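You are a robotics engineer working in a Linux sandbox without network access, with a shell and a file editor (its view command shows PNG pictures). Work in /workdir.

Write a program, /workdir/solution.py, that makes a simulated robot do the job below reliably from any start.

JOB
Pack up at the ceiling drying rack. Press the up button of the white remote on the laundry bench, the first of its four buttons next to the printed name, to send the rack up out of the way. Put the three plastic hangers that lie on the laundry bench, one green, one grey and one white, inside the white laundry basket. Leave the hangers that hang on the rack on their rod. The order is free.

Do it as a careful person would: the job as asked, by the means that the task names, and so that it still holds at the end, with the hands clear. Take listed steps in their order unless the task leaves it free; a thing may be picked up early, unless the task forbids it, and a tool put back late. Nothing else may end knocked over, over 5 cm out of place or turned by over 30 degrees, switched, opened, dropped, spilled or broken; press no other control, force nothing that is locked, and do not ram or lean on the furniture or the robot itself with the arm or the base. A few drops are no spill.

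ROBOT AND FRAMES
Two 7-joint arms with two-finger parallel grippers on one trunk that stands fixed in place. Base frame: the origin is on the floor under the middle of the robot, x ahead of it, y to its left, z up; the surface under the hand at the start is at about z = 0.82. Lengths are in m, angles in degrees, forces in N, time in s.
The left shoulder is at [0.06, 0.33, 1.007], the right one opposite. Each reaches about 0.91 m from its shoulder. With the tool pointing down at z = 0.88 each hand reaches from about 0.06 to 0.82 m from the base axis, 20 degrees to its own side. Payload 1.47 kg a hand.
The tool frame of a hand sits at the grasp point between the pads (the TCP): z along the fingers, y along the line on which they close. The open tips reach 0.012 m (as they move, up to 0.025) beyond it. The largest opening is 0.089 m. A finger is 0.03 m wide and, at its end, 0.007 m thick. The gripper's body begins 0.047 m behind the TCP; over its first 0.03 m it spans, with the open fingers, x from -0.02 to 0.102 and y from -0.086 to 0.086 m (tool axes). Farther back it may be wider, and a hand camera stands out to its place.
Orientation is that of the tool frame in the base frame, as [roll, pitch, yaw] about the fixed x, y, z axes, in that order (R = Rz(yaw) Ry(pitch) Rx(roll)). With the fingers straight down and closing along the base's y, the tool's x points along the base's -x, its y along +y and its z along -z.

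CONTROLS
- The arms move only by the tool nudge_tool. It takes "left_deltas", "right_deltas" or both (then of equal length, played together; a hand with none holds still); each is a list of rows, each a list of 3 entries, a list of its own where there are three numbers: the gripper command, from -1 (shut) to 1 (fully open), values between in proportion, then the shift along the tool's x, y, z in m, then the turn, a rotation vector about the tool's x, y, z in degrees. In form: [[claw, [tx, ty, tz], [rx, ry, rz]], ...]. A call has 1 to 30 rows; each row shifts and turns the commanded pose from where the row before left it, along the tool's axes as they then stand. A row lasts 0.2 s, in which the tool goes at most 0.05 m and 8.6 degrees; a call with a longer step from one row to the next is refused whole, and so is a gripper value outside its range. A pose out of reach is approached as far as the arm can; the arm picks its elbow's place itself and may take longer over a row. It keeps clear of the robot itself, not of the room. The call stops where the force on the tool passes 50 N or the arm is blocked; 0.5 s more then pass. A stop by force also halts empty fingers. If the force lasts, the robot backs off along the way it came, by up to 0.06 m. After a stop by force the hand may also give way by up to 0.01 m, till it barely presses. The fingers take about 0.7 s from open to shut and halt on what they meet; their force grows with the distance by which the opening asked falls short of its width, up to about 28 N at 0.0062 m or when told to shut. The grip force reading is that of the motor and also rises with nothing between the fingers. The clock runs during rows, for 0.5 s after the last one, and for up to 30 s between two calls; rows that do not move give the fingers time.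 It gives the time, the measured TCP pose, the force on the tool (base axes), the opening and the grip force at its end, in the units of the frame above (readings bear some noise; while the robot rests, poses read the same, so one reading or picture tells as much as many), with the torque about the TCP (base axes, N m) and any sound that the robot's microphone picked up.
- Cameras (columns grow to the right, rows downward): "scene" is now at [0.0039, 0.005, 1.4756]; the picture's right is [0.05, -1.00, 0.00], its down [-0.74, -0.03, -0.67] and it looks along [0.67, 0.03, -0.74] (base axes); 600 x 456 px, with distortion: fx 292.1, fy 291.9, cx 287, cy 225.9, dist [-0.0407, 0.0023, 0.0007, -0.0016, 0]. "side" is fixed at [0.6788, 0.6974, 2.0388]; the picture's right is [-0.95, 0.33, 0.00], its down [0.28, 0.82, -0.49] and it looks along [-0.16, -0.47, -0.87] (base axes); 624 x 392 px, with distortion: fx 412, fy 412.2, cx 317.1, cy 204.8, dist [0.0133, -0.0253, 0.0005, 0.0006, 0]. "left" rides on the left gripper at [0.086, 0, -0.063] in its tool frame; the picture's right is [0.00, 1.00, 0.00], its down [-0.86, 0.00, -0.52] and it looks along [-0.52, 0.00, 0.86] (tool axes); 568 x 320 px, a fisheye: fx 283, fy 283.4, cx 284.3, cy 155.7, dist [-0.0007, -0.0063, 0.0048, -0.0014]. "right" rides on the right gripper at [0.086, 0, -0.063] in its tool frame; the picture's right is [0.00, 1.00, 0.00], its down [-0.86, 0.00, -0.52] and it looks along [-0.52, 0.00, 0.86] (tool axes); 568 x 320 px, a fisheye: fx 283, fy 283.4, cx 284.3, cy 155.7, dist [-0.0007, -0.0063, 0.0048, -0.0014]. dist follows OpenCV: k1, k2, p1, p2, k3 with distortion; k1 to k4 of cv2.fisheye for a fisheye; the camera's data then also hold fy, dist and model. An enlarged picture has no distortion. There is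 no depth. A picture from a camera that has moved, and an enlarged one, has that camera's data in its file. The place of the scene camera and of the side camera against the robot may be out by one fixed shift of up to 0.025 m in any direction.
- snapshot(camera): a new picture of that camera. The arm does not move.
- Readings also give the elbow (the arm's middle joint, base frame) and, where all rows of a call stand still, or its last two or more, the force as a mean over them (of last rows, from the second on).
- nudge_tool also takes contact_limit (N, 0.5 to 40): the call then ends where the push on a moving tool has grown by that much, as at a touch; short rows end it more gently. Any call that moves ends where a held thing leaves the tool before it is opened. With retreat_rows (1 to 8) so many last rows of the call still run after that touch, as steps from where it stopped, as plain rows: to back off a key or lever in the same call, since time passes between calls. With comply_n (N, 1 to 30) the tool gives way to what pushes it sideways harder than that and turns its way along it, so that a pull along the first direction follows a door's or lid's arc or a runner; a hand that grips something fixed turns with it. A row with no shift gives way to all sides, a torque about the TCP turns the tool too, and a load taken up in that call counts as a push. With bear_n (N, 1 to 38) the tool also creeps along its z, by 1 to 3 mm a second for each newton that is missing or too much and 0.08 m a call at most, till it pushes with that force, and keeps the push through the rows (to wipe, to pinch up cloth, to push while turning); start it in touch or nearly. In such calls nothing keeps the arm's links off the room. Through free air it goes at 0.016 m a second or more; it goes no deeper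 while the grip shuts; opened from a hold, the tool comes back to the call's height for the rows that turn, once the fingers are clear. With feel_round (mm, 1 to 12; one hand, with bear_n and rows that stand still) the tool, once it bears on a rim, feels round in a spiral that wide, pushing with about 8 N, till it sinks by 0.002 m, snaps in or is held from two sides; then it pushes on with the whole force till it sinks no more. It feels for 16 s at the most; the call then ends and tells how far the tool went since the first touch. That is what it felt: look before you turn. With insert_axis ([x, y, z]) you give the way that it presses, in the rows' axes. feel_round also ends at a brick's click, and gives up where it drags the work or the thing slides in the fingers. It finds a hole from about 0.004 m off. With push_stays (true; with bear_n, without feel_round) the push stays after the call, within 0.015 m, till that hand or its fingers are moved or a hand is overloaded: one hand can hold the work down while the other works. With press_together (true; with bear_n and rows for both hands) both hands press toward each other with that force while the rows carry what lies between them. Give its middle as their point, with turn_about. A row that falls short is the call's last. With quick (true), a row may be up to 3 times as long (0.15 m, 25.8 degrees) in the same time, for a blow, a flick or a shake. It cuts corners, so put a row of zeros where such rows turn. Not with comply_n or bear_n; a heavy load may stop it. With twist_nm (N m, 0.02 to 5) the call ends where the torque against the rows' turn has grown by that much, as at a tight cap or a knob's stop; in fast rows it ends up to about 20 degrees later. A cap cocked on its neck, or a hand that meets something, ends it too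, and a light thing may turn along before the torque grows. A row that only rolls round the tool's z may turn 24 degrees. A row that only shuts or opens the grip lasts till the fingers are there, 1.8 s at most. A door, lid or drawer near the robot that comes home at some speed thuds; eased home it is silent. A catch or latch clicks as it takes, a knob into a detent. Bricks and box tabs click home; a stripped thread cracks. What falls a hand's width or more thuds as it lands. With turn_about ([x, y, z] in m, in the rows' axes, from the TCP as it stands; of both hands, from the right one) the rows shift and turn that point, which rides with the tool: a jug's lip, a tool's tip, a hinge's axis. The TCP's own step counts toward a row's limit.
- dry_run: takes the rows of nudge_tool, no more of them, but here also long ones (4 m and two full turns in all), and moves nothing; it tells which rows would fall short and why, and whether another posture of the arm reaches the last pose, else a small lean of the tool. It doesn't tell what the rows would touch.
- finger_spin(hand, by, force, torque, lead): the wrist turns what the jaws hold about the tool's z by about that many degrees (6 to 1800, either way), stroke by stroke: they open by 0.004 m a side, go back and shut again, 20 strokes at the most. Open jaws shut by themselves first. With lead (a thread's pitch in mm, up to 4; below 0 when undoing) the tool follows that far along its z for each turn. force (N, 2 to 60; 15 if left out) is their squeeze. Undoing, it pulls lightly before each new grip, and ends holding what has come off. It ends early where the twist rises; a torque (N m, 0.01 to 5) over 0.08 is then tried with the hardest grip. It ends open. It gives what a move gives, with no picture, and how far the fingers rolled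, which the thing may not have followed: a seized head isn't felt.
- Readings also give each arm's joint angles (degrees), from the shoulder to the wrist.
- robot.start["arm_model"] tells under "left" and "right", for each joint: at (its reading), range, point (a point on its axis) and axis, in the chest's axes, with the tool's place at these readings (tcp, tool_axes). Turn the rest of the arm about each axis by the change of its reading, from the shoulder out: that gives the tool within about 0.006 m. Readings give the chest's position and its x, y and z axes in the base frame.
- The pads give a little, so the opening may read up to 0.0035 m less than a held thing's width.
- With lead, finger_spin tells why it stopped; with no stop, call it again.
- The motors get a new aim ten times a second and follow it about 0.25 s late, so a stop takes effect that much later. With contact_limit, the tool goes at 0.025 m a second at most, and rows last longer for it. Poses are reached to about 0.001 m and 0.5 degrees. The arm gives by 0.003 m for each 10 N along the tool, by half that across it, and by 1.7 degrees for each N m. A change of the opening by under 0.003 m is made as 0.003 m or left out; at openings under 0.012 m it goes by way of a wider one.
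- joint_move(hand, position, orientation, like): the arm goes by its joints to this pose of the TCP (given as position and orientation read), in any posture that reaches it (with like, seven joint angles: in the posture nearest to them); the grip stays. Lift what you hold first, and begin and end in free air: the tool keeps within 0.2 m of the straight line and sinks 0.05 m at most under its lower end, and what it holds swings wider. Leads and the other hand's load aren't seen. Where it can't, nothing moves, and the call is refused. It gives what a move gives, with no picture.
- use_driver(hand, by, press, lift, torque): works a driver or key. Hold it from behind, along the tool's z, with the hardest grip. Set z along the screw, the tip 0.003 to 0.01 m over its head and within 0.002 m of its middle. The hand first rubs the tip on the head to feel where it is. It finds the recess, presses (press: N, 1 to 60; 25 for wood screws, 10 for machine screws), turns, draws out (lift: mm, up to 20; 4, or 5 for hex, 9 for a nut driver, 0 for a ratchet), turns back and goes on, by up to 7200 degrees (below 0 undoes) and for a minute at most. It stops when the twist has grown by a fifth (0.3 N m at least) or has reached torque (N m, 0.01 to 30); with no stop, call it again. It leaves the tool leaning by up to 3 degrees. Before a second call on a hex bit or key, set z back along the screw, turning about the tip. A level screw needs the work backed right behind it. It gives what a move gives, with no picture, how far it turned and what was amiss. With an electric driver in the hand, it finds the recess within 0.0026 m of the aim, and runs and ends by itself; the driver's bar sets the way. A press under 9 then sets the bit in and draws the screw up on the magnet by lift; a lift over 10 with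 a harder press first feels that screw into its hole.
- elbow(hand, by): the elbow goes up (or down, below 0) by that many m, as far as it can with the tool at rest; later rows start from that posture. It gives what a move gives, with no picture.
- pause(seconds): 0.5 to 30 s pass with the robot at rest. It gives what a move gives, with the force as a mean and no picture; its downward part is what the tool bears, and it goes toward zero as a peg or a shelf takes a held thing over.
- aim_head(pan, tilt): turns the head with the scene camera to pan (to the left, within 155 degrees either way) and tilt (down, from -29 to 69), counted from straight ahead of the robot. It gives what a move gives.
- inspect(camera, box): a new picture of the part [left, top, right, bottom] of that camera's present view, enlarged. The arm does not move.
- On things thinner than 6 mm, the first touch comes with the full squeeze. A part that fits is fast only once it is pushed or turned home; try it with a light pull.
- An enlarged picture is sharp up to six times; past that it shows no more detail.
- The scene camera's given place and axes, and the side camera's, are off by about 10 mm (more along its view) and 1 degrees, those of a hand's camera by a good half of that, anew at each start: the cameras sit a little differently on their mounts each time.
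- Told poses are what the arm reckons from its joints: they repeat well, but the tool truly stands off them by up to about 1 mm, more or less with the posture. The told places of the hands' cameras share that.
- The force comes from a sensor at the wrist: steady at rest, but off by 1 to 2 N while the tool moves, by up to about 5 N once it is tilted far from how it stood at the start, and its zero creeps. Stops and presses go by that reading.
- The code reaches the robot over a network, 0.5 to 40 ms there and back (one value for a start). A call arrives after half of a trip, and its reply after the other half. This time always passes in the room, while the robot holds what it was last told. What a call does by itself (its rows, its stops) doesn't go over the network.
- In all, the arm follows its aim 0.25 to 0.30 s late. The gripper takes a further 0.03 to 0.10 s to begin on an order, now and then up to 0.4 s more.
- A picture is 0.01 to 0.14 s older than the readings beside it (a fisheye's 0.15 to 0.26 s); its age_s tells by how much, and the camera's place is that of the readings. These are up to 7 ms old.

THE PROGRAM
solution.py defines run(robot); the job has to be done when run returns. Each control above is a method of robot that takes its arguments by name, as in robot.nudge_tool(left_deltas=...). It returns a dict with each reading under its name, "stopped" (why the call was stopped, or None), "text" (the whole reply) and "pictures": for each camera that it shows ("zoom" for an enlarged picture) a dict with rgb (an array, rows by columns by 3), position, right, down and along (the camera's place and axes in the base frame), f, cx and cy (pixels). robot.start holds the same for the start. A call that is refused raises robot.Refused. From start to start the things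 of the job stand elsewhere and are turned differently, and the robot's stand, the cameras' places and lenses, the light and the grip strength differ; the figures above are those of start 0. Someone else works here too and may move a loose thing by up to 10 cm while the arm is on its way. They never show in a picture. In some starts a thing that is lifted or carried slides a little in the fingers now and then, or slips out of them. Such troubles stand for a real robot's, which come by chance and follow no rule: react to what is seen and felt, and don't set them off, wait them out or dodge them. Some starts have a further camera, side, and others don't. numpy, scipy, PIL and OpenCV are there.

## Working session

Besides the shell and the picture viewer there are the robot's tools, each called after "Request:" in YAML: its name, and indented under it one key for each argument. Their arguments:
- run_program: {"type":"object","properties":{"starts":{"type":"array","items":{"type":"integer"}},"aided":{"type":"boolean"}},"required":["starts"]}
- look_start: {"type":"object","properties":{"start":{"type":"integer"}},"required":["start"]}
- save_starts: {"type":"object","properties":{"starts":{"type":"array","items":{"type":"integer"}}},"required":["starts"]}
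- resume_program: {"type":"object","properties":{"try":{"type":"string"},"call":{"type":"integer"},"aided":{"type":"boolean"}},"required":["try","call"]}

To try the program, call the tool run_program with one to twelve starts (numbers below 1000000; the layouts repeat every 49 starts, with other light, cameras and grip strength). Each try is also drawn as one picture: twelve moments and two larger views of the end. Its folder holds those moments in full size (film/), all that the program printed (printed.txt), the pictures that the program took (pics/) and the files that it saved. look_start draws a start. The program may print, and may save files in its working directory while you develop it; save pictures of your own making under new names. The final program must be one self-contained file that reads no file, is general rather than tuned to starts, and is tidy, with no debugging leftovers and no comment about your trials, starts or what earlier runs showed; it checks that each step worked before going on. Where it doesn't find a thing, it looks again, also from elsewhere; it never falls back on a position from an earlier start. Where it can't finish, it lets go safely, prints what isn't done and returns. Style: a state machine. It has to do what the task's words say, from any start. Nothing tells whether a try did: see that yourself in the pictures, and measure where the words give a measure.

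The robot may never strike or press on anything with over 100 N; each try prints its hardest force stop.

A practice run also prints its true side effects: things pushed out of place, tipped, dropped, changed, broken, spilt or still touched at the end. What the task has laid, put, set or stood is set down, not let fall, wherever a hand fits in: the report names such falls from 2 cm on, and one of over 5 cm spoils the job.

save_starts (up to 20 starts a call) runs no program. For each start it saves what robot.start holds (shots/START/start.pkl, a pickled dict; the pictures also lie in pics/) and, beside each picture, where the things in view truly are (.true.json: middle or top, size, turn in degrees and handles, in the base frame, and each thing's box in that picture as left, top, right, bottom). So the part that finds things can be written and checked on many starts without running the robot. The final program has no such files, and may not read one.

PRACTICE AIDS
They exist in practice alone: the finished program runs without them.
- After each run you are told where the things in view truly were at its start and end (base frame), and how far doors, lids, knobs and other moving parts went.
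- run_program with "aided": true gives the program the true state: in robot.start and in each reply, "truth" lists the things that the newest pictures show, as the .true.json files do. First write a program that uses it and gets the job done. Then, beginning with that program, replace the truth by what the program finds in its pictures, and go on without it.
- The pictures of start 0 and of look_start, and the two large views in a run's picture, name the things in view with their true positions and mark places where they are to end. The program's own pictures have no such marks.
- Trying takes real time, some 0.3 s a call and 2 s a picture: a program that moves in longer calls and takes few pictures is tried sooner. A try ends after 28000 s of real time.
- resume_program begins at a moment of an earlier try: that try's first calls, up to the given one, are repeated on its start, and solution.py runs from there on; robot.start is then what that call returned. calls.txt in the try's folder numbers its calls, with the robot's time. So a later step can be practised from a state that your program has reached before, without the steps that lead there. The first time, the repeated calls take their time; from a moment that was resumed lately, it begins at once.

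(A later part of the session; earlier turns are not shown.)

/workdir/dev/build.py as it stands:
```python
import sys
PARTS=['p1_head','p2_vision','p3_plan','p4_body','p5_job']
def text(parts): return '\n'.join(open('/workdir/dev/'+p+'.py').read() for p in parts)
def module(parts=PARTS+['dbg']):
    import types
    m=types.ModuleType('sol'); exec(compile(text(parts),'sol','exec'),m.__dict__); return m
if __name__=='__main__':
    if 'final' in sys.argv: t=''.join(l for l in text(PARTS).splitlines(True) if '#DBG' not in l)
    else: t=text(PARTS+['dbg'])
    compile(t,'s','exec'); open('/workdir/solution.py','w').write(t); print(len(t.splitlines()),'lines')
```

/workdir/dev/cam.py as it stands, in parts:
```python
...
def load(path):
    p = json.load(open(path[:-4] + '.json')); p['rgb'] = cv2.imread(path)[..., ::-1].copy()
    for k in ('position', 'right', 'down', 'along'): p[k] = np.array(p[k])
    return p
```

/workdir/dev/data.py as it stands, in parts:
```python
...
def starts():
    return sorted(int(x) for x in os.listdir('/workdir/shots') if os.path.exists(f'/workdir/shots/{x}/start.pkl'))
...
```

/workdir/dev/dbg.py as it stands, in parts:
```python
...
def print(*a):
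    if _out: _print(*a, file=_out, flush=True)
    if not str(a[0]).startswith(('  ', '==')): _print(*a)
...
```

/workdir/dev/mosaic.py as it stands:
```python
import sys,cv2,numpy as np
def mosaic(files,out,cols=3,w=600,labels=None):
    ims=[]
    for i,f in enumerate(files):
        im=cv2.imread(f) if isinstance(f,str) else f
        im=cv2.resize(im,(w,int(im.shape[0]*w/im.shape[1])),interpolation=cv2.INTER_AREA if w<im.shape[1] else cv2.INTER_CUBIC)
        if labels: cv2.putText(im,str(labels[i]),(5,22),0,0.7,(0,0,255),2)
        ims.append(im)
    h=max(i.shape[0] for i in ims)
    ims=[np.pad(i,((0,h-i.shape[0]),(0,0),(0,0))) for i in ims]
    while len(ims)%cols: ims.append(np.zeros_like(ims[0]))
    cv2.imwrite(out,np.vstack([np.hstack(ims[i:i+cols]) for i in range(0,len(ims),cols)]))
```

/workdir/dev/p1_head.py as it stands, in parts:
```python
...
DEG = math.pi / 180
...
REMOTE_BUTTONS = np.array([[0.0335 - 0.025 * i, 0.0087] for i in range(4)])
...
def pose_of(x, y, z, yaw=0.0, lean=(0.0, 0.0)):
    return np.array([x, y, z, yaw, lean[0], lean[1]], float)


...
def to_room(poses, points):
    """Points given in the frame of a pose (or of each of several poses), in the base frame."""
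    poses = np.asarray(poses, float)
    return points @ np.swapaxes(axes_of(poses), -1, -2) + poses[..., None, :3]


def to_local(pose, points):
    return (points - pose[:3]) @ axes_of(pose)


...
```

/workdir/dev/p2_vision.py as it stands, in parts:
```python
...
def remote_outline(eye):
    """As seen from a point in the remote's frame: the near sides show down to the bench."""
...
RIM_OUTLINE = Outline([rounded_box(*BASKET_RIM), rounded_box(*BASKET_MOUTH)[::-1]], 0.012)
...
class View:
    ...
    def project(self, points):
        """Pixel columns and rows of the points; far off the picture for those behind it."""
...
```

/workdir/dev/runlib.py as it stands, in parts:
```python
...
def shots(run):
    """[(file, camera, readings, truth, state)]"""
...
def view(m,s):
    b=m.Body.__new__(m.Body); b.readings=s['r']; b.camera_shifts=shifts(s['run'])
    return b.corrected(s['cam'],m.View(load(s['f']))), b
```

```bash
cd /workdir/runs; cut -c1-240 013_start3/dbg.txt | head -150
```

```text
== 0.0 FIND_BASKET left
   calib left [-1.008 -1.224  0.901] 0.8450834018837656
   calib right [4.78  0.936 1.294] 0.8161399524306125
   basket [ 0.664  0.036  1.09  -0.049] 0.4237783466354514 err [-0.112  0.577] -0.8
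   scene [-0.03  -0.005  0.006 -0.008] 0.36417707990554393
== 18.1 FIND_REMOTE left
   remote [0.642 0.329 0.835 0.038] 0.7720119541274844 err [-0.06   9.394]
== 18.1 AIM_AT_BUTTON left
   remote [0.641 0.326 0.835 0.014] 0.7110482907178869 err [-0.425  5.008]
   remote [0.642 0.324 0.835 0.01 ] 0.6500788290567134 err [0.067 3.036]
== 23.9 FIND_REMOTE left
   remote [0.641 0.33  0.835 0.018] 0.7635151778162884 err [-0.314  9.723]
== 27.5 AIM_AT_BUTTON left
   remote [0.642 0.325 0.835 0.013] 0.7473060370432932 err [-0.058  3.96 ]
   remote [0.642 0.325 0.835 0.008] 0.6297542604887837 err [0.305 3.511]
== 32.6 FIND_REMOTE left
   remote [0.642 0.33  0.835 0.01 ] 0.7392701491327175 err [0.265 9.171]
== 36.0 AIM_AT_BUTTON left
   remote [0.642 0.325 0.835 0.014] 0.7144258955268791 err [0.314 4.139]
   remote [0.641 0.325 0.835 0.012] 0.5756715615078181 err [-0.23   4.294]
== 41.2 FIND_REMOTE left
   remote [ 0.641  0.33   0.835 -0.002] 0.7056549200856377 err [-0.428  8.953]
== 44.7 AIM_AT_BUTTON left
   remote [0.642 0.325 0.835 0.008] 0.7274439980943155 err [0.312 4.431]
   remote [0.642 0.324 0.835 0.014] 0.6179444884050753 err [-0.021  3.536]
== 49.9 FIND_REMOTE left
   remote [ 0.642  0.33   0.835 -0.004] 0.7147444762881997 err [0.611 8.479]
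== 53.2 AIM_AT_BUTTON left
   remote [0.642 0.325 0.835 0.01 ] 0.7623849926245719 err [0.236 4.005]
   remote [0.642 0.324 0.835 0.011] 0.6330797432580456 err [0.233 3.297]
== 58.4 FIND_REMOTE left
   remote [0.641 0.33  0.835 0.007] 0.6851063250402148 err [-0.411  8.539]
== 61.9 AIM_AT_BUTTON left
   remote [0.642 0.325 0.835 0.012] 0.7811473160360106 err [0.226 4.027]
   remote [0.642 0.325 0.835 0.013] 0.6462557059849089 err [0.267 3.66 ]
== 67.2 FIND_REMOTE left
   remote [0.641 0.33  0.835 0.013] 0.677454833212839 err [-0.484  8.741]
== 70.7 AIM_AT_BUTTON left
   remote [0.641 0.325 0.835 0.01 ] 0.7744368467097964 err [-0.132  3.922]
   remote [0.642 0.324 0.835 0.013] 0.6201260381123402 err [0.369 3.399]
== 75.9 FIND_REMOTE left
   remote [ 0.641  0.331  0.835 -0.002] 0.7115512318744054 err [-0.605  9.169]
== 79.4 AIM_AT_BUTTON left
   remote [0.642 0.325 0.835 0.008] 0.7802176030838432 err [0.156 3.704]
   remote [0.642 0.325 0.835 0.011] 0.5972704476865441 err [0.244 3.744]
== 84.5 FIND_REMOTE left
   remote [0.641 0.33  0.835 0.019] 0.699583174699578 err [-0.531  9.525]
== 88.0 AIM_AT_BUTTON left
   remote [0.642 0.325 0.835 0.009] 0.7925136282964514 err [0.074 3.644]
   remote [0.642 0.325 0.835 0.009] 0.6004697341364048 err [0.292 4.101]
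== 93.2 FIND_REMOTE left
   remote [ 0.641  0.33   0.835 -0.007] 0.701680600466922 err [0.046 8.92 ]
== 96.5 AIM_AT_BUTTON left
   remote [0.642 0.325 0.835 0.007] 0.7803940073195932 err [0.27  3.838]
   remote [0.642 0.324 0.835 0.007] 0.622842377791275 err [-0.014  3.308]
== 101.6 FIND_REMOTE left
   remote [ 0.642  0.331  0.835 -0.005] 0.6791828019827235 err [0.162 9.141]
== 105.1 AIM_AT_BUTTON left
   remote [0.642 0.325 0.835 0.011] 0.7604980286504279 err [0.184 4.243]
   remote [0.642 0.324 0.835 0.013] 0.6396268648344182 err [0.51  3.378]
== 110.2 FIND_REMOTE left
   remote [0.641 0.33  0.835 0.012] 0.6781417929475323 err [-0.277  8.718]
== 113.8 AIM_AT_BUTTON left
   remote [0.642 0.325 0.835 0.008] 0.7767037366640015 err [0.225 4.03 ]
   remote [0.642 0.324 0.835 0.008] 0.6265694187702117 err [0.227 3.329]
== 119.0 FIND_REMOTE left
   remote [0.642 0.33  0.835 0.006] 0.7651214126586765 err [0.214 9.034]
== 122.4 AIM_AT_BUTTON left
   remote [0.642 0.325 0.835 0.012] 0.75183636200522 err [0.062 3.926]
   remote [0.642 0.324 0.835 0.009] 0.6124763840192932 err [0.047 3.293]
== 127.6 FIND_REMOTE left
   remote [0.642 0.329 0.835 0.008] 0.689610590650371 err [0.87  8.391]
== 131.0 AIM_AT_BUTTON left
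   remote [0.642 0.325 0.835 0.008] 0.8039686077449032 err [0.491 3.861]
   remote [0.642 0.325 0.835 0.009] 0.6848418701603384 err [0.433 3.546]
== 136.2 PRESS_BUTTON left
   [93 140.4] heard: click
   pressed 0.8596 ['heard: click']
== 141.6 WATCH_RACK left
   rod 33.930263854620854
   rod 33.930263854620854
== 168.0 FIND_HANGER left
   hangers [(array([0.468, 0.458, 0.823, 4.722]), 0.75, 'err [1. 8. 0.] -0.4')]
== 168.0 AIM_AT_HANGER left
   grip [-0.094 -0.027  0.023  0.288] hangers [(array([0.467, 0.447, 0.823, 4.714]), 0.7, 'err [-0. -3.  0.] -0.9')]
== 174.5 GRASP left
   touch 0.8439
   gap 0.014 true [ 0.095  0.003 -0.021] yaw -15 tilt 90 span 0.006
== 180.9 LIFT left
   in hand [ 0.093  0.001 -0.022 -0.277 -0.01  -0.006] 0.6450769781386643 true [ 0.095  0.003 -0.021] yaw -15 tilt 90 span 0.007
== 182.8 CARRY left
   room 0.014550805837856715 0.014 true [ 0.095  0.002 -0.026] yaw -15 tilt 92 span 0.013
   basket [ 0.663  0.036  1.09  -0.04 ] score 0.36 moved 0.003 err [-0.516  0.631] -0.3
    true [ 0.095  0.003 -0.026] yaw -15 tilt 92 span 0.013
== 189.9 SET_DOWN left
   low 0.014 true [ 0.095  0.002 -0.031] yaw -15 tilt 90 span 0.045
   down 0.0007 0.014 true [ 0.095  0.002 -0.023] yaw -15 tilt 90 span 0.010
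    [([0.445, -0.41, 0.823], -89.0, 90, [0.82, 0.826]), ([0.675, -0.398, 0.823], -89.0, 90, [0.82, 0.826]), ([0.662, 0.05, 0.827], -1.0, 90, [0.824, 0.83])]
== 201.8 FIND_HANGER left
   hangers []
   hangers [(array([ 0.444, -0.409,  0.823,  4.727]), 0.79, 'err [-1.  1.  0.] -0.1'), (array([ 0.674, -0.397,  0.823,  4.727]), 0.77, 'err [-1.  1. -0.] -0.2')]
== 206.0 AIM_AT_HANGER left
   grip [ 0.094 -0.027  0.023  2.854] hangers [(array([ 0.444, -0.409,  0.823,  4.731]), 0.7, 'err [-1.  1.  0.] 0.0')]
== 212.7 GRASP right
   touch 0.8449
   gap 0.014 true [ 0.097 -0.003 -0.022] yaw -165 tilt 90 span 0.007
== 218.8 LIFT right
   in hand [ 0.097 -0.001 -0.021 -2.881 -0.004 -0.008] 0.4759821628397799 true [ 0.097 -0.002 -0.022] yaw -165 tilt 90 span 0.006
== 220.7 CARRY right
   room 0.014260158945017407 0.014 true [ 0.097 -0.002 -0.027] yaw -165 tilt 93 span 0.024
   basket [ 0.663  0.036  1.09  -0.05 ] score 0.30 moved 0.001 err [-0.72   1.255] -0.9
    true [ 0.097 -0.002 -0.027] yaw -165 tilt 93 span 0.024
== 228.5 SET_DOWN right
   low 0.014 true [ 0.097 -0.003 -0.027] yaw -165 tilt 90 span 0.023
   down 0.0082 0.014 true [ 0.087  0.025 -0.032] yaw 18 tilt 90 span 0.006
    [([0.662, 0.021, 0.834], 176.0, 89, [0.829, 0.839]), ([0.675, -0.398, 0.823], -89.0, 90, [0.82, 0.826]), ([0.662, 0.05, 0.827], -1.0, 90, [0.824, 0.83])]
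== 240.4 FIND_HANGER right
   hangers []
   hangers [(array([ 0.674, -0.397,  0.823,  4.724]), 0.77, 'err [-1.  1.  0.] -0.3')]
== 244.5 AIM_AT_HANGER right
   grip [ 0.094 -0.027  0.023  2.854] hangers [(array([ 0.674, -0.398,  0.823,  4.728]), 0.7, 'err [-1. -0.  0.] -0.1')]
== 251.7 GRASP right
   touch 0.8447
   gap 0.014 true [ 0.099 -0.002 -0.022] yaw -165 tilt 90 span 0.006
== 258.0 LIFT right
   in hand [ 0.098 -0.001 -0.022 -2.873 -0.012  0.001] 0.6444982122040218 true [ 0.099 -0.002 -0.022] yaw -165 tilt 90 span 0.007
== 259.9 CARRY right
   room 0.014267340936602521 0.014 true [ 0.099 -0.003 -0.031] yaw -165 tilt 93 span 0.018
   basket [ 0.665  0.08   1.09  -0.017] score 0.30 moved 0.054 err [ 1.222 44.761] 1.0
== 266.9 CARRY right
   room 0.01407722188769421 0.014 true [ 0.099 -0.002 -0.031] yaw -165 tilt 94 span 0.030
   basket [ 0.665  0.08   1.09  -0.017] score 0.30 moved 0.000 err [ 1.183 44.521] 1.0
    true [ 0.099 -0.003 -0.031] yaw -165 tilt 94 span 0.030
== 268.8 SET_DOWN right
   low 0.014 true [ 0.098 -0.002 -0.031] yaw -165 tilt 94 span 0.047
   down 0.0354 0.014 true [ 0.098 -0.002 -0.032] yaw -165 tilt 94 span 0.046
    [([0.663, 0.032, 0.834], 176.0, 89, [0.829, 0.839]), ([0.666, 0.058, 0.839], 178.0, 90, [0.835, 0.842]), ([0.663, 0.061, 0.827], -1.0, 90, [0.824, 0.83])]
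== 279.1 VERIFY right
== 279.1 FINISH right
rack True packed 3
```

```bash
cd /workdir/runs; for d in 013_start*; do echo $d; grep -E "calib left|remote \[" $d/dbg.txt | head -7 | sed -E 's/([0-9]\.[0-9]{2})[0-9]{6,}/\1/' | tr '\n' ';' | sed -E 's/remote \[[^]]*\]//g; s/ +/ /g'; echo; done; cd ../dev; cat > t8.py <<'E'
from build import *; from runlib import *; from mosaic import mosaic; import sys,cv2
m=module(); DEG=m.DEG
ims=[]
for r,idx in (('013_start3',[1,2,3]),('013_start11',[1,2,3])):
    S=shots(r)
    S=[s for s in S if s['state'] in('FIND_REMOTE','AIM_AT_BUTTON')][:3]
    for s in S:
        v,b=view(m,s); t=[t for t in s['truth'] if t['name']=='drying rack remote'][0]
        bt=[t for t in s['truth'] if t['name']=='rack up button'][0]
        yaw=(t['yaw']+90)*DEG
        P=m.pose_of(0,0,0.835,yaw); P[:2]=np.array(bt['centre'][:2])-m.to_room(P,np.array([[*m.REMOTE_BUTTONS[0],0]]))[0,:2]
        u,w=v.project(m.to_room(P,m.remote_outline(m.to_local(P,v.position)).points))
        im=v.picture['rgb'][...,::-1].copy(); k=4
        im=cv2.resize(im,None,fx=k,fy=k,interpolation=cv2.INTER_CUBIC)
        for a,c in zip(u,w): cv2.circle(im,(int((a+.5)*k),int((c+.5)*k)),2,(0,0,255),-1)
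        cx,cy=int(u.mean()*k),int(w.mean()*k); h=int(max(np.ptp(u),np.ptp(w))*k*0.7)
        im=np.pad(im,((h,h),(h,h),(0,0)))[cy+h//3:cy+2*h-h//3,cx:cx+2*h]
        ims.append(im)
mosaic(ims,'m1.png',3,520)
E
python t8.py
```

```text
013_start11
 calib left [-6.737 0.037 -2.819] 0.81; 0.43 err [-311.229 118.093]; 0.43 err [-182.674 -812.334]; 0.35 err [-382.077 -600.179]; 0.45 err [-282.287 192.85 ]; 0.45 err [-155.691 -717.925]; 0.36 err [291.054 199.047];
013_start16
 calib left [ 0.436 -1.643 6.509] 0.84; 0.45 err [4.653 4.092]; 0.50 err [ -98.647 -731.459]; 0.43 err [-328.752 -880.01 ]; 0.49 err [3.854 2.012]; 0.51 err [ -97.938 -676.224]; 0.42 err [-328.561 -895.371];
013_start17
 calib left [ 0.579 -0.314 -0.789] 0.90; 0.75 err [-1.199 0.936]; 0.84 err [0.685 1.45 ]; 0.73 err [0.535 2.379];
013_start18
 calib left [-1.656 -1.932 -9.712] 0.81; 0.76 err [-3.931 0.219]; 0.71 err [-0.669 1.558]; 0.77 err [0.05 0.615];
013_start19
 calib left [ 0.713 2.411 -0.943] 0.89; 0.72 err [0.248 7.822]; 0.82 err [-0.131 2.649]; 0.81 err [0.389 1.852];
013_start2
 calib left [-2.182 -4.488 -8.826] 0.79; 0.79 err [-0.892 -4.682]; 0.74 err [-0.845 -1.128]; 0.75 err [-0.337 0.177];
013_start20
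 calib left [-1.184 -1.406 6.604] 0.84; 0.78 err [-0.971 3.05 ]; 0.69 err [-0.693 2.004]; 0.73 err [-0.138 1.267];
013_start22
 calib left [10.19 2.442 11.182] 0.87; 0.68 err [-3.234 2.17 ]; 0.60 err [-0.742 3.656]; 0.69 err [-2.915 1.935]; 0.69 err [-0.548 3.46 ]; 0.75 err [-0.273 0.207];
013_start3
 calib left [-1.008 -1.224 0.901] 0.84; 0.77 err [-0.06 9.394]; 0.71 err [-0.425 5.008]; 0.65 err [0.067 3.036]; 0.76 err [-0.314 9.723]; 0.74 err [-0.058 3.96 ]; 0.62 err [0.305 3.511];
013_start5
 calib left [ 1.457 3.318 -3.588] 0.68; 0.73 err [-4.941 7.072]; 0.81 err [-1.893 0.548]; 0.79 err [-1.282 0.576];
013_start6
 calib left [ 2.169 -4.641 6.237] 0.85; 0.75 err [-2.884 4.629]; 0.78 err [-0.507 2.475]; 0.70 err [0.953 2.824];
013_start9
 calib left [ 5.487 -0.599 8.494] 0.82; 0.77 err [-1.151 2.13 ]; 0.83 err [-0.531 0.752]; 0.75 err [-0.636 0.383];Traceback (most recent call last):
  File "/workdir/dev/t8.py", line 8, in <module>
    v,b=view(m,s); t=[t for t in s['truth'] if t['name']=='drying rack remote'][0]
                     ~~~~~~~~~~~~~~~~~~~~~~~~~~~~~~~~~~~~~~~~~~~~~~~~~~~~~~~~~~^^^
IndexError: list index out of range
```

View /workdir/dev/m1.png

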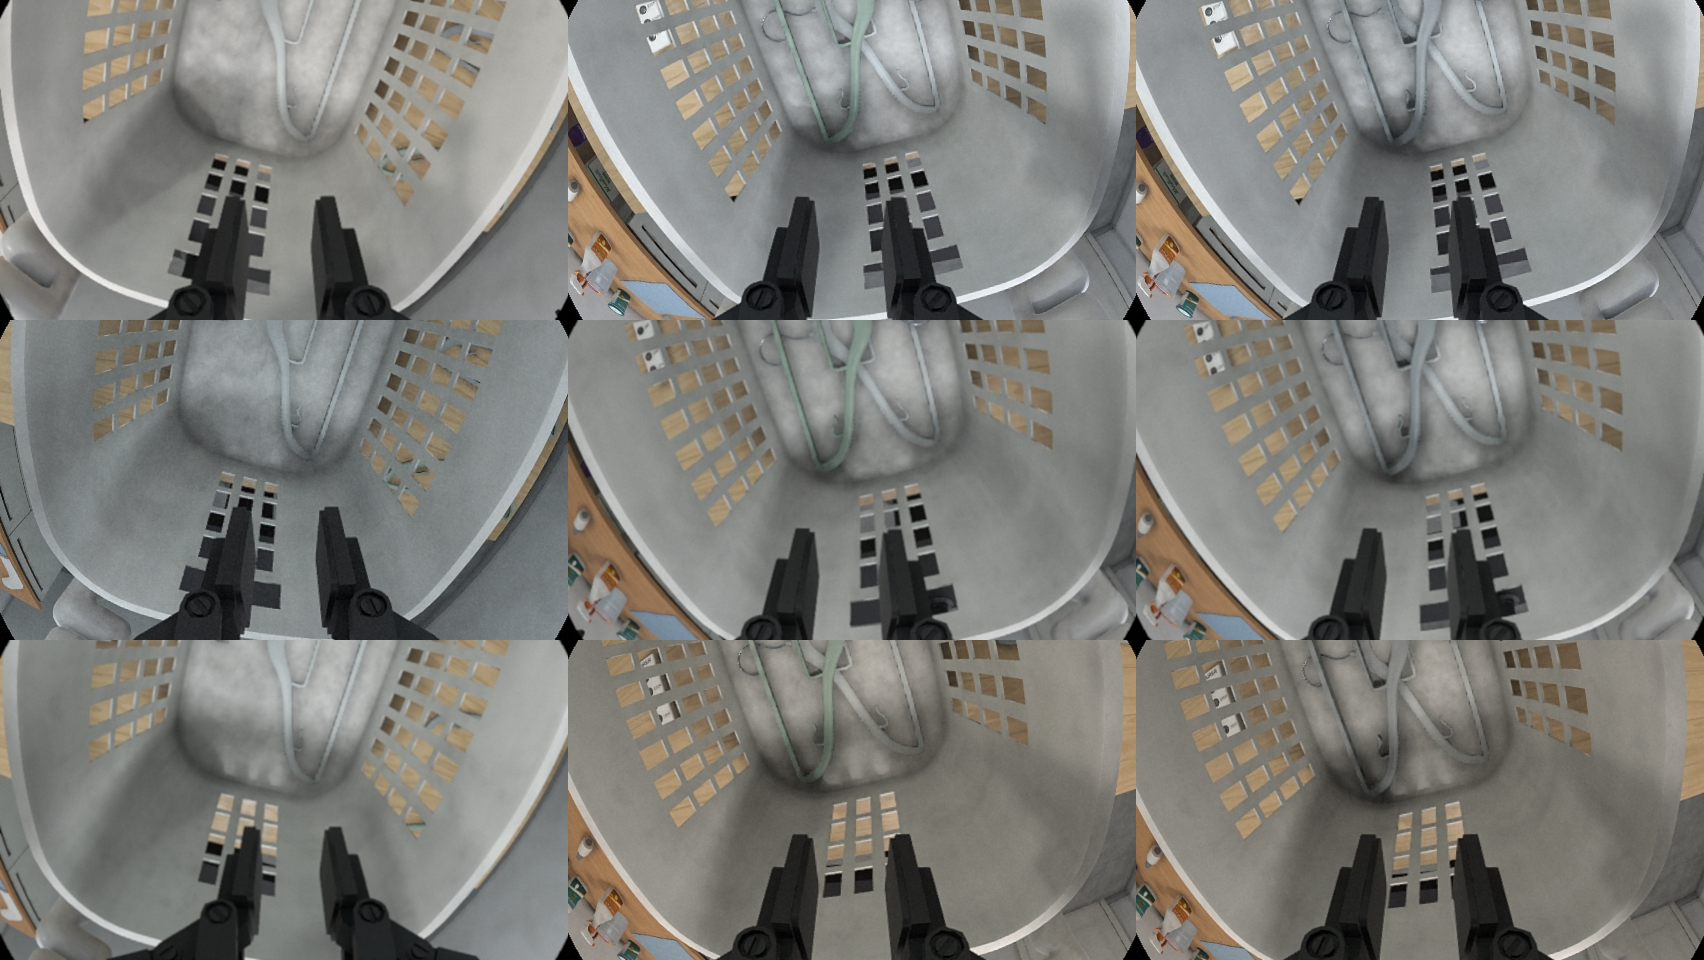

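```bash
cd /workdir/dev; cat > t8.py <<'E'
from build import *; from runlib import *; from mosaic import mosaic; import sys,cv2
m=module(); DEG=m.DEG
def true_remote(S):
    bs={t['name']:np.array(t['centre'][:2]) for s in S for t in s['truth'] if t['name'].startswith('rack ') and 'button' in t['name']}
    d=bs['rack up button']-bs['rack light button']
    P=m.pose_of(0,0,0.835,np.arctan2(d[1],d[0])); P[:2]=bs['rack up button']-m.to_room(P,np.array([[*m.REMOTE_BUTTONS[0],0]]))[0,:2]
    return P
if __name__=='__main__':
  ims=[]
  for r in sys.argv[1:]:
    S=shots(r)
    S=[s for s in S if s['state'] in('FIND_REMOTE','AIM_AT_BUTTON') and s['cam']=='left']; P=true_remote(S)
    for s in S[:3]:
        v,b=view(m,s)
        u,w=v.project(m.to_room(P,m.remote_outline(m.to_local(P,v.position)).points))
        im=v.picture['rgb'][...,::-1].copy(); k=4
        im=cv2.resize(im,None,fx=k,fy=k,interpolation=cv2.INTER_CUBIC)
        for a,c in zip(u,w): cv2.circle(im,(int((a+.5)*k),int((c+.5)*k)),2,(0,0,255),-1)
        cx,cy=int(u.mean()*k),int(w.mean()*k); h=int(max(np.ptp(u),np.ptp(w))*k*0.7)
        im=np.pad(im,((h,h),(h,h),(0,0)))[cy+h//3:cy+2*h-h//3,cx:cx+2*h]
        ims.append(im)
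  mosaic(ims,'m1.png',3,520)
E
python t8.py 013_start3 013_start11 013_start16; grep -E "remote|==" ../runs/013_start11/dbg.txt | head -20 | cut -c1-150
```

```text
== 0.0 FIND_BASKET left
== 18.5 FIND_REMOTE left
   remote [0.373 0.391 0.835 4.63 ] 0.43437235096393517 err [-311.229  118.093]
   remote [ 0.5   -0.539  0.835  4.658] 0.43879141845795877 err [-182.674 -812.334]
   remote [ 0.312 -0.396  0.835  1.437] 0.3568999620076258 err [-382.077 -600.179]
   remote [0.414 0.398 0.835 1.501] 0.4532664892413024 err [-282.287  192.85 ]
   remote [ 0.541 -0.513  0.835  1.514] 0.4502984195968941 err [-155.691 -717.925]
   remote [ 0.947  0.431  0.835 -0.054] 0.36574205705593976 err [291.054 199.047]
   remote [0.655 0.237 0.835 6.21 ] 0.8060697233811146 err [-0.682  4.452]
== 31.8 AIM_AT_BUTTON left
   remote [0.656 0.234 0.835 6.214] 0.8073190223756991 err [0.219 1.182]
   remote [ 0.656  0.234  0.835 -0.07 ] 0.7551211423681343 err [-0.075  1.087]
== 38.0 PRESS_BUTTON left
== 43.8 WATCH_RACK left
== 73.0 FIND_HANGER left
== 73.0 AIM_AT_HANGER left
== 79.7 GRASP left
== 86.0 LIFT left
== 88.1 CARRY left
== 96.3 SET_DOWN left
```

View /workdir/dev/m1.png

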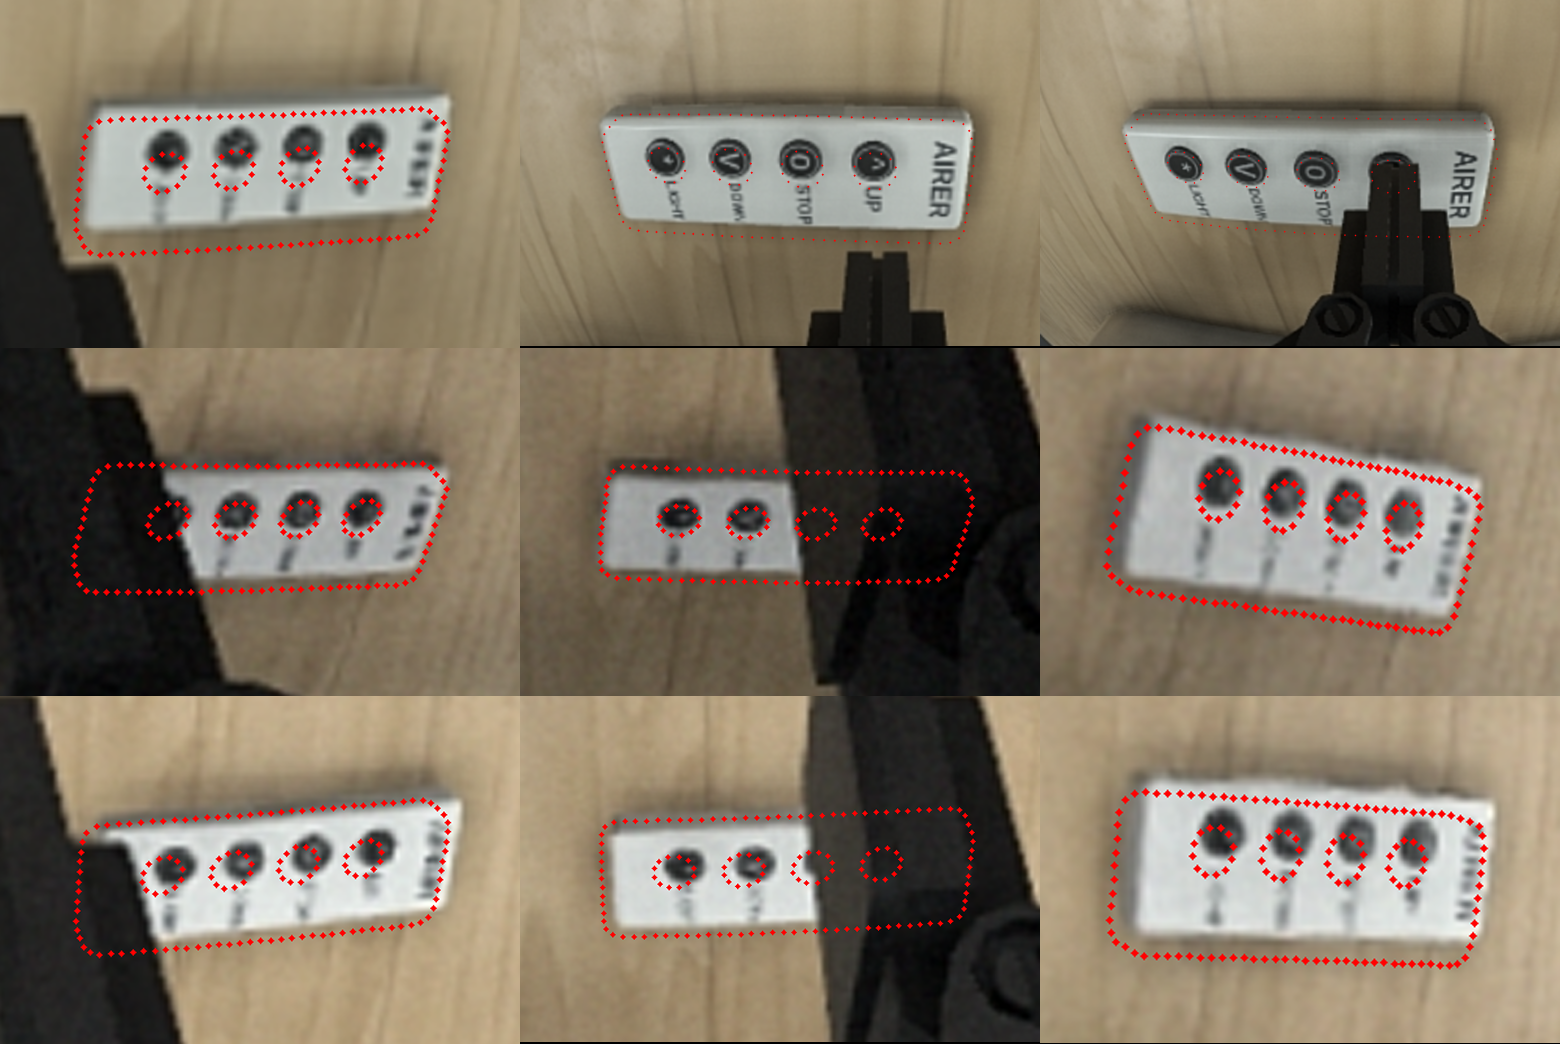

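```bash
cd /workdir/dev; cat > t9.py <<'E'
import pickle,glob,numpy as np
for d in sorted(glob.glob('/workdir/runs/013_start*')):
    log=pickle.load(open(d+'/log.pkl','rb'))
    for n,kw,r,st in log:
        if n=='nudge_tool' and kw.get('contact_limit',0)>5:
            print(d[-7:],r['left_position'],r['left_contact_force'],str(r['stopped'])[:330])
log=pickle.load(open('/workdir/runs/013_start22/log.pkl','rb'))
for n,kw,r,st in log:
    if st=='AIM_AT_BUTTON' and n=='nudge_tool': print(r['text'][:900]); break
E
python t9.py
cat > t10.py <<'E'
from build import *; from runlib import *; from mosaic import mosaic; import sys,cv2
m=module(); DEG=m.DEG; ims=[]
for r in sys.argv[1:]:
  for s in shots(r):
    if s['cam']=='scene' and s['state']=='CARRY':
        v,b=view(m,s); t=[t for t in s['truth'] if t['name']=='laundry basket'][0]
        P=m.pose_of(*t['centre'][:2],m.RIM_Z,t['yaw']*DEG)
        u,w=v.project(m.to_room(P,m.RIM_OUTLINE.points)); im=v.picture['rgb'][...,::-1].copy()
        for a,c in zip(u,w): cv2.circle(im,(int(a+.5),int(c+.5)),1,(0,0,255),-1)
        ims.append(im)
mosaic(ims[:6],'m1.png',3,560)
E
python t10.py 013_start3 013_start22; grep -h "moved" ../runs/013*/dbg.txt | sed -E 's/.*score/score/' | tr '\n' ';'
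```

```text
start11 [0.6934, 0.2388, 0.8606] [0.1, 0.0, 2.3] stopped in row 13 (left hand): the force on the tool changed by as much as was asked; the commanded pose now lies on the row's line, as far along as the tool got
start16 [0.6693, 0.2922, 0.8614] [-0.4, -0.3, 2.6] stopped in row 9 (left hand): the force on the tool changed by as much as was asked; the commanded pose now lies on the row's line, as far along as the tool got
start17 [0.742, 0.274, 0.8614] [-1.2, -0.1, 3.0] stopped in row 12 (left hand): the force on the tool passed its limit at 50 N (the readings are from after the stop); the commanded pose is now the measured one
start18 [0.7021, 0.319, 0.8614] [0.4, -0.4, 2.0] stopped in row 12 (left hand): the force on the tool changed by as much as was asked; the commanded pose now lies on the row's line, as far along as the tool got
start19 [0.7579, 0.291, 0.8609] [-0.4, 0.1, 2.5] stopped in row 12 (left hand): the force on the tool changed by as much as was asked; the commanded pose now lies on the row's line, as far along as the tool got
_start2 [0.7006, 0.3182, 0.8608] [0.2, -0.1, 1.8] stopped in row 12 (left hand): the force on the tool changed by as much as was asked; the commanded pose now lies on the row's line, as far along as the tool got
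start20 [0.6656, 0.4026, 0.8604] [0.4, 0.0, 2.0] stopped in row 13 (left hand): the force on the tool changed by as much as was asked; the commanded pose now lies on the row's line, as far along as the tool got
start22 [0.7669, 0.2313, 0.8602] [0.4, 0.0, 2.1] stopped in row 14 (left hand): the force on the tool changed by as much as was asked; the commanded pose now lies on the row's line, as far along as the tool got
_start3 [0.678, 0.3342, 0.8596] [0.0, 0.2, 2.3] stopped in row 12 (left hand): the force on the tool changed by as much as was asked; the commanded pose now lies on the row's line, as far along as the tool got
_start5 [0.6678, 0.3986, 0.8603] [0.0, 0.0, 1.8] stopped in row 12 (left hand): the force on the tool changed by as much as was asked; the commanded pose now lies on the row's line, as far along as the tool got
_start6 [0.7143, 0.352, 0.8605] [0.4, 0.4, 2.3] stopped in row 13 (left hand): the force on the tool changed by as much as was asked; the commanded pose now lies on the row's line, as far along as the tool got
_start9 [0.6311, 0.4072, 0.8603] [-0.1, -0.3, 2.1] stopped in row 11 (left hand): the force on the tool changed by as much as was asked; the commanded pose now lies on the row's line, as far along as the tool got
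time: 23.3
left_position: [0.7557, 0.2402, 0.9363]
left_orientation: [179.7, -0.5, 88.4]
left_contact_force: [0.6, 0.0, 0.1]
left_wrist_torque: [0.01, 0.08, 0.0]
left_finger_gap: 0.0
left_gripper_force: 22.9
left_joint angles: [4.9, 62.7, 11.1, 25.8, -10.3, 91.6, 98.1]
left_elbow: [0.3419, 0.295, 1.095]
left hand out of reach, approached as far as the arm can: row 13 (row 13: the arm is stretched; short by 0.011 m and 0.0 degrees)
right_position: [0.4499, -0.4706, 1.1702]
right_orientation: [179.8, -15.2, -89.9]
right_contact_force: [0.0, 0.2, -0.6]
right_wrist_torque: [-0.06, -0.01, 0.0]
right_finger_gap: 0.0359
right_gripper_force: 0.0
right_joint angles: [-13.1, -13.0, 1.8, 99.1, -14.5, 90.9, 77.9]
right_elbow: [0.0461, -0.325, 1.3042]
left joints allow a turn about the tool's z of: [280.0, -80.0]
chest position: [-0.0, 0.0, 1.0071]
chest axes: [[1.0, -0.0001, -0.0001], [0.0001, 1.0, 
score 0.65 moved 0.001 err [-1.058  0.298] 0.4;score 0.65 moved 0.001 err [-1.173  0.32 ] 0.4;score 0.63 moved 0.001 err [-0.795  0.317] 0.4;score 0.71 moved 0.004 err [0.908 2.443] -0.4;score 0.67 moved 0.004 err [0.809 2.453] -0.4;score 0.67 moved 0.004 err [0.934 2.532] -0.4;score 0.57 moved 0.007 err [ 0.514 -2.387] 0.8;score 0.54 moved 0.001 err [ 0.503 -2.651] 0.8;score 0.52 moved 0.001 err [ 0.656 -2.662] 0.8;score 0.60 moved 0.003 err [-1.695 -5.372] -0.1;score 0.58 moved 0.007 err [-1.819 -6.089] 0.5;score 0.58 moved 0.001 err [-1.693 -6.044] 0.4;score 0.67 moved 0.006 err [-1.051  0.214] 1.4;score 0.65 moved 0.000 err [-1.09   0.357] 1.4;score 0.65 moved 0.001 err [-1.094  0.467] 1.3;score 0.60 moved 0.002 err [ 2.19  -1.231] 1.0;score 0.58 moved 0.002 err [ 1.93  -1.405] 1.0;score 0.59 moved 0.002 err [ 2.098 -1.339] 1.1;score 0.53 moved 0.002 err [-1.573  0.897] -0.7;score 0.48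 moved 0.006 err [-3.386 -0.787] -0.1;score 0.54 moved 0.002 err [-3.622 -0.653] 0.2;score 0.65 moved 0.002 err [-1.867 -0.749] 0.8;score 0.61 moved 0.003 err [-1.339 -0.705] 0.6;score 0.63 moved 0.003 err [-1.494 -0.981] 0.6;score 0.36 moved 0.003 err [-0.516  0.631] -0.3;score 0.30 moved 0.001 err [-0.72   1.255] -0.9;score 0.30 moved 0.054 err [ 1.222 44.761] 1.0;score 0.30 moved 0.000 err [ 1.183 44.521] 1.0;score 0.70 moved 0.001 err [-0.601 -2.612] -0.3;score 0.65 moved 0.001 err [-0.692 -2.948] -0.2;score 0.65 moved 0.001 err [-0.628 -2.89 ] -0.2;score 0.72 moved 0.005 err [-3.2   -0.702] 0.6;score 0.68 moved 0.001 err [-3.161 -0.804] 0.7;score 0.70 moved 0.001 err [-3.217 -0.806] 0.7;score 0.62 moved 0.005 err [1.756 0.94 ] -0.8;score 0.61 moved 0.005 err [1.578 0.855] -0.8;score 0.62 moved 0.005 err [1.625 0.855] -0.8;
```

View /workdir/dev/m1.png

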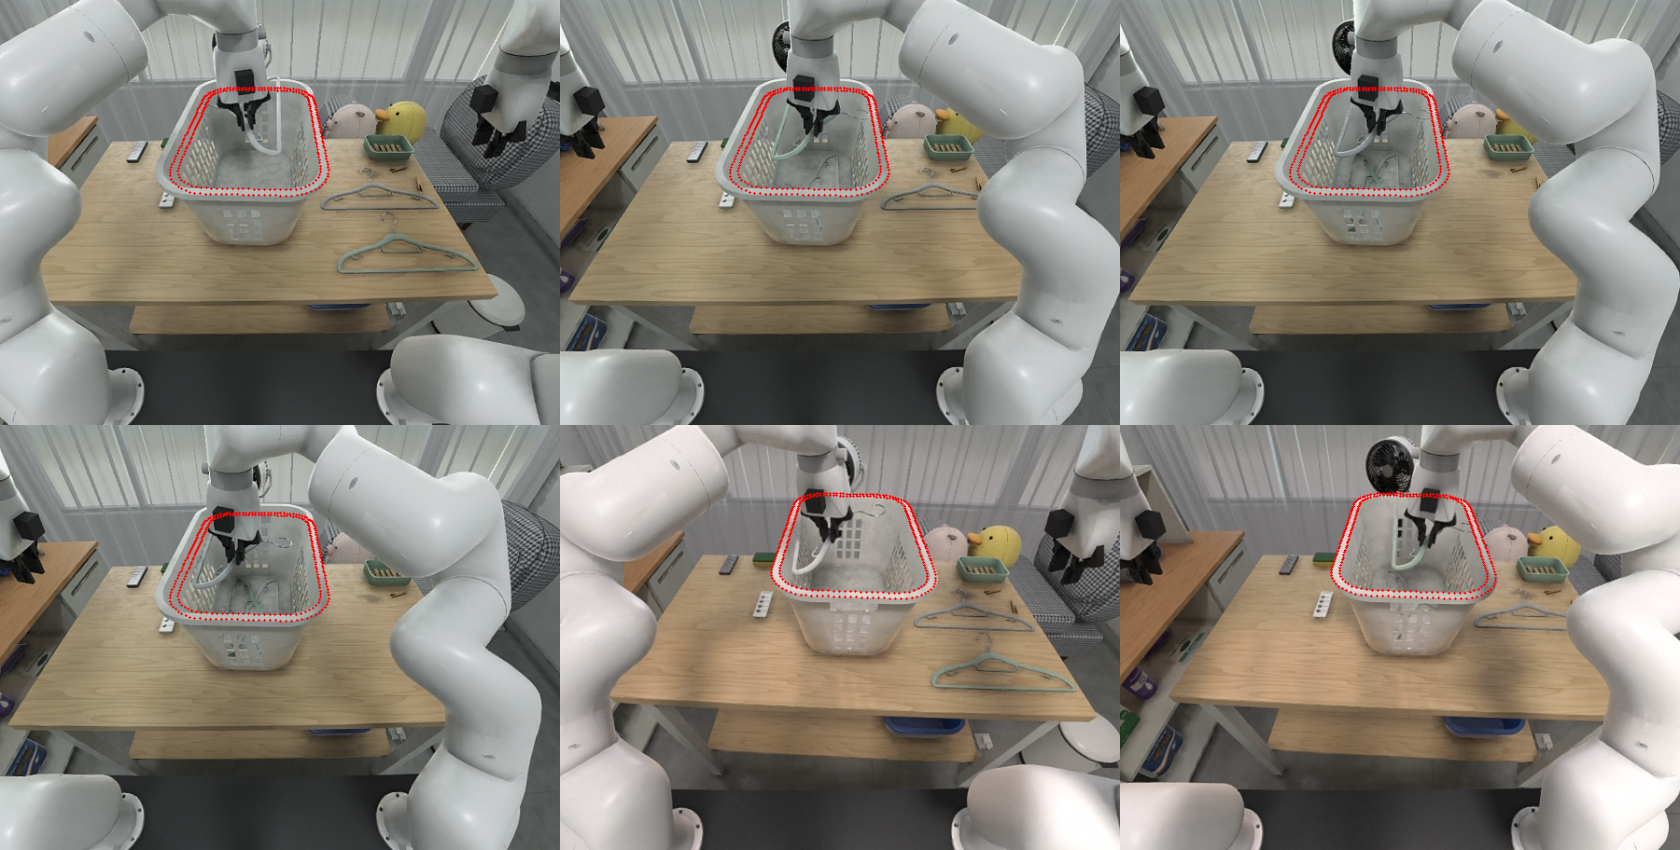

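```bash
cd /workdir/dev; python - <<'E'
from mosaic import mosaic; from data import *; import glob
fs=[];lab=[]
for n in (8,57,23,72):
    s,th=get(n)
    print(n,s['left_position'],s['left_orientation'],s['left_contact_force'],s['right_position'],s['right_orientation'],[(t['centre'],t['yaw'],t['tilt'],t['foot_top_z']) for t in th if t['name']=='laundry basket'])
    if n in(8,23):
      for c in('scene','left','right'):
        fs.append(glob.glob(f'/workdir/shots/{n}/pics/*{c}.png')[0]); lab.append(f'{n} {c}')
mosaic(fs,'m1.png',3,560,lab)
import numpy as np
for n in starts():
    s,th=get(n)
    if n<49 and (s['left_position'][2]<1.26 or s['right_position'][2]<1.26 or abs(abs(s['left_orientation'][2])-180)>3): print(n,s['left_position'],s['left_orientation'],s['right_position'],s['right_orientation'])
P=np.array([get(n)[0]['left_position']+get(n)[0]['right_position'] for n in starts() if n%49 not in(8,23)]); print(P.min(0),P.max(0))
E
grep -E "low|down|room|LOST" ../runs/013_start20/dbg.txt | cut -c1-150
```

```text
8 [0.3472, 0.2586, 1.0464] [171.1, -5.6, -2.5] [1.8, 1.7, 0.1] [0.305, -0.2871, 0.9662] [-179.2, 5.5, 5.1] [([0.504, 0.036, 1.028], 165.0, 24, [0.775, 1.281])]
57 [0.3473, 0.2578, 1.0458] [171.2, -5.5, -2.7] [1.8, 1.6, 0.0] [0.3056, -0.2875, 0.9667] [-179.2, 5.3, 5.2] [([0.504, 0.036, 1.028], 165.0, 24, [0.775, 1.281])]
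23 [0.3077, 0.0902, 1.2811] [-180.0, 0.1, 180.0] [0.0, 0.0, 0.0] [0.2472, -0.2037, 1.3169] [-180.0, 0.1, 179.9] [([0.368, -0.01, 0.958], 156.0, 179, [0.82, 1.096])]
72 [0.3124, 0.072, 1.2809] [180.0, -0.1, -180.0] [0.0, 0.0, 0.0] [0.3271, -0.2148, 1.2811] [-180.0, 0.0, 180.0] [([0.368, -0.01, 0.958], 156.0, 179, [0.82, 1.096])]
8 [0.3472, 0.2586, 1.0464] [171.1, -5.6, -2.5] [0.305, -0.2871, 0.9662] [-179.2, 5.5, 5.1]
[ 0.2688  0.0586  1.2803  0.2749 -0.3308  1.2802] [ 0.3329  0.2058  1.3217  0.3378 -0.0629  1.3258]
   room 0.014654630251401998 0.014 true [ 0.098  0.002 -0.022] yaw -15 tilt 92 span 0.018
   low 0.014 true [ 0.098  0.003 -0.022] yaw -15 tilt 90 span 0.009
   down 0.0034 0.014 true [ 0.099  0.002 -0.023] yaw -15 tilt 91 span 0.012
   room 0.018037037037037032 0.014 true [ 0.097 -0.002 -0.035] yaw -164 tilt 91 span 0.052
   low 0.0 true [ 0.095 -0.002 -0.056] yaw -164 tilt 89 span 0.011
   down 0.0400 0.0 true [ 0.095 -0.002 -0.056] yaw -164 tilt 89 span 0.011
   LOST [ 0.466 -0.055  0.89   0.199  0.002 -0.003] [([0.56, -0.038, 0.834], -153.0, 89, [0.828, 0.839]), ([0.767, -0.457, 0.823], -90.0, 90, [0.82, 0
   room 0.013242926235907268 0.014 true [-0.099 -0.001 -0.035] yaw 165 tilt 95 span 0.142
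   low 0.014 true [-0.098 -0.001 -0.035] yaw 165 tilt 92 span 0.055
   down 0.0253 0.014 true [-0.086  0.029 -0.048] yaw -15 tilt 90 span 0.006
```

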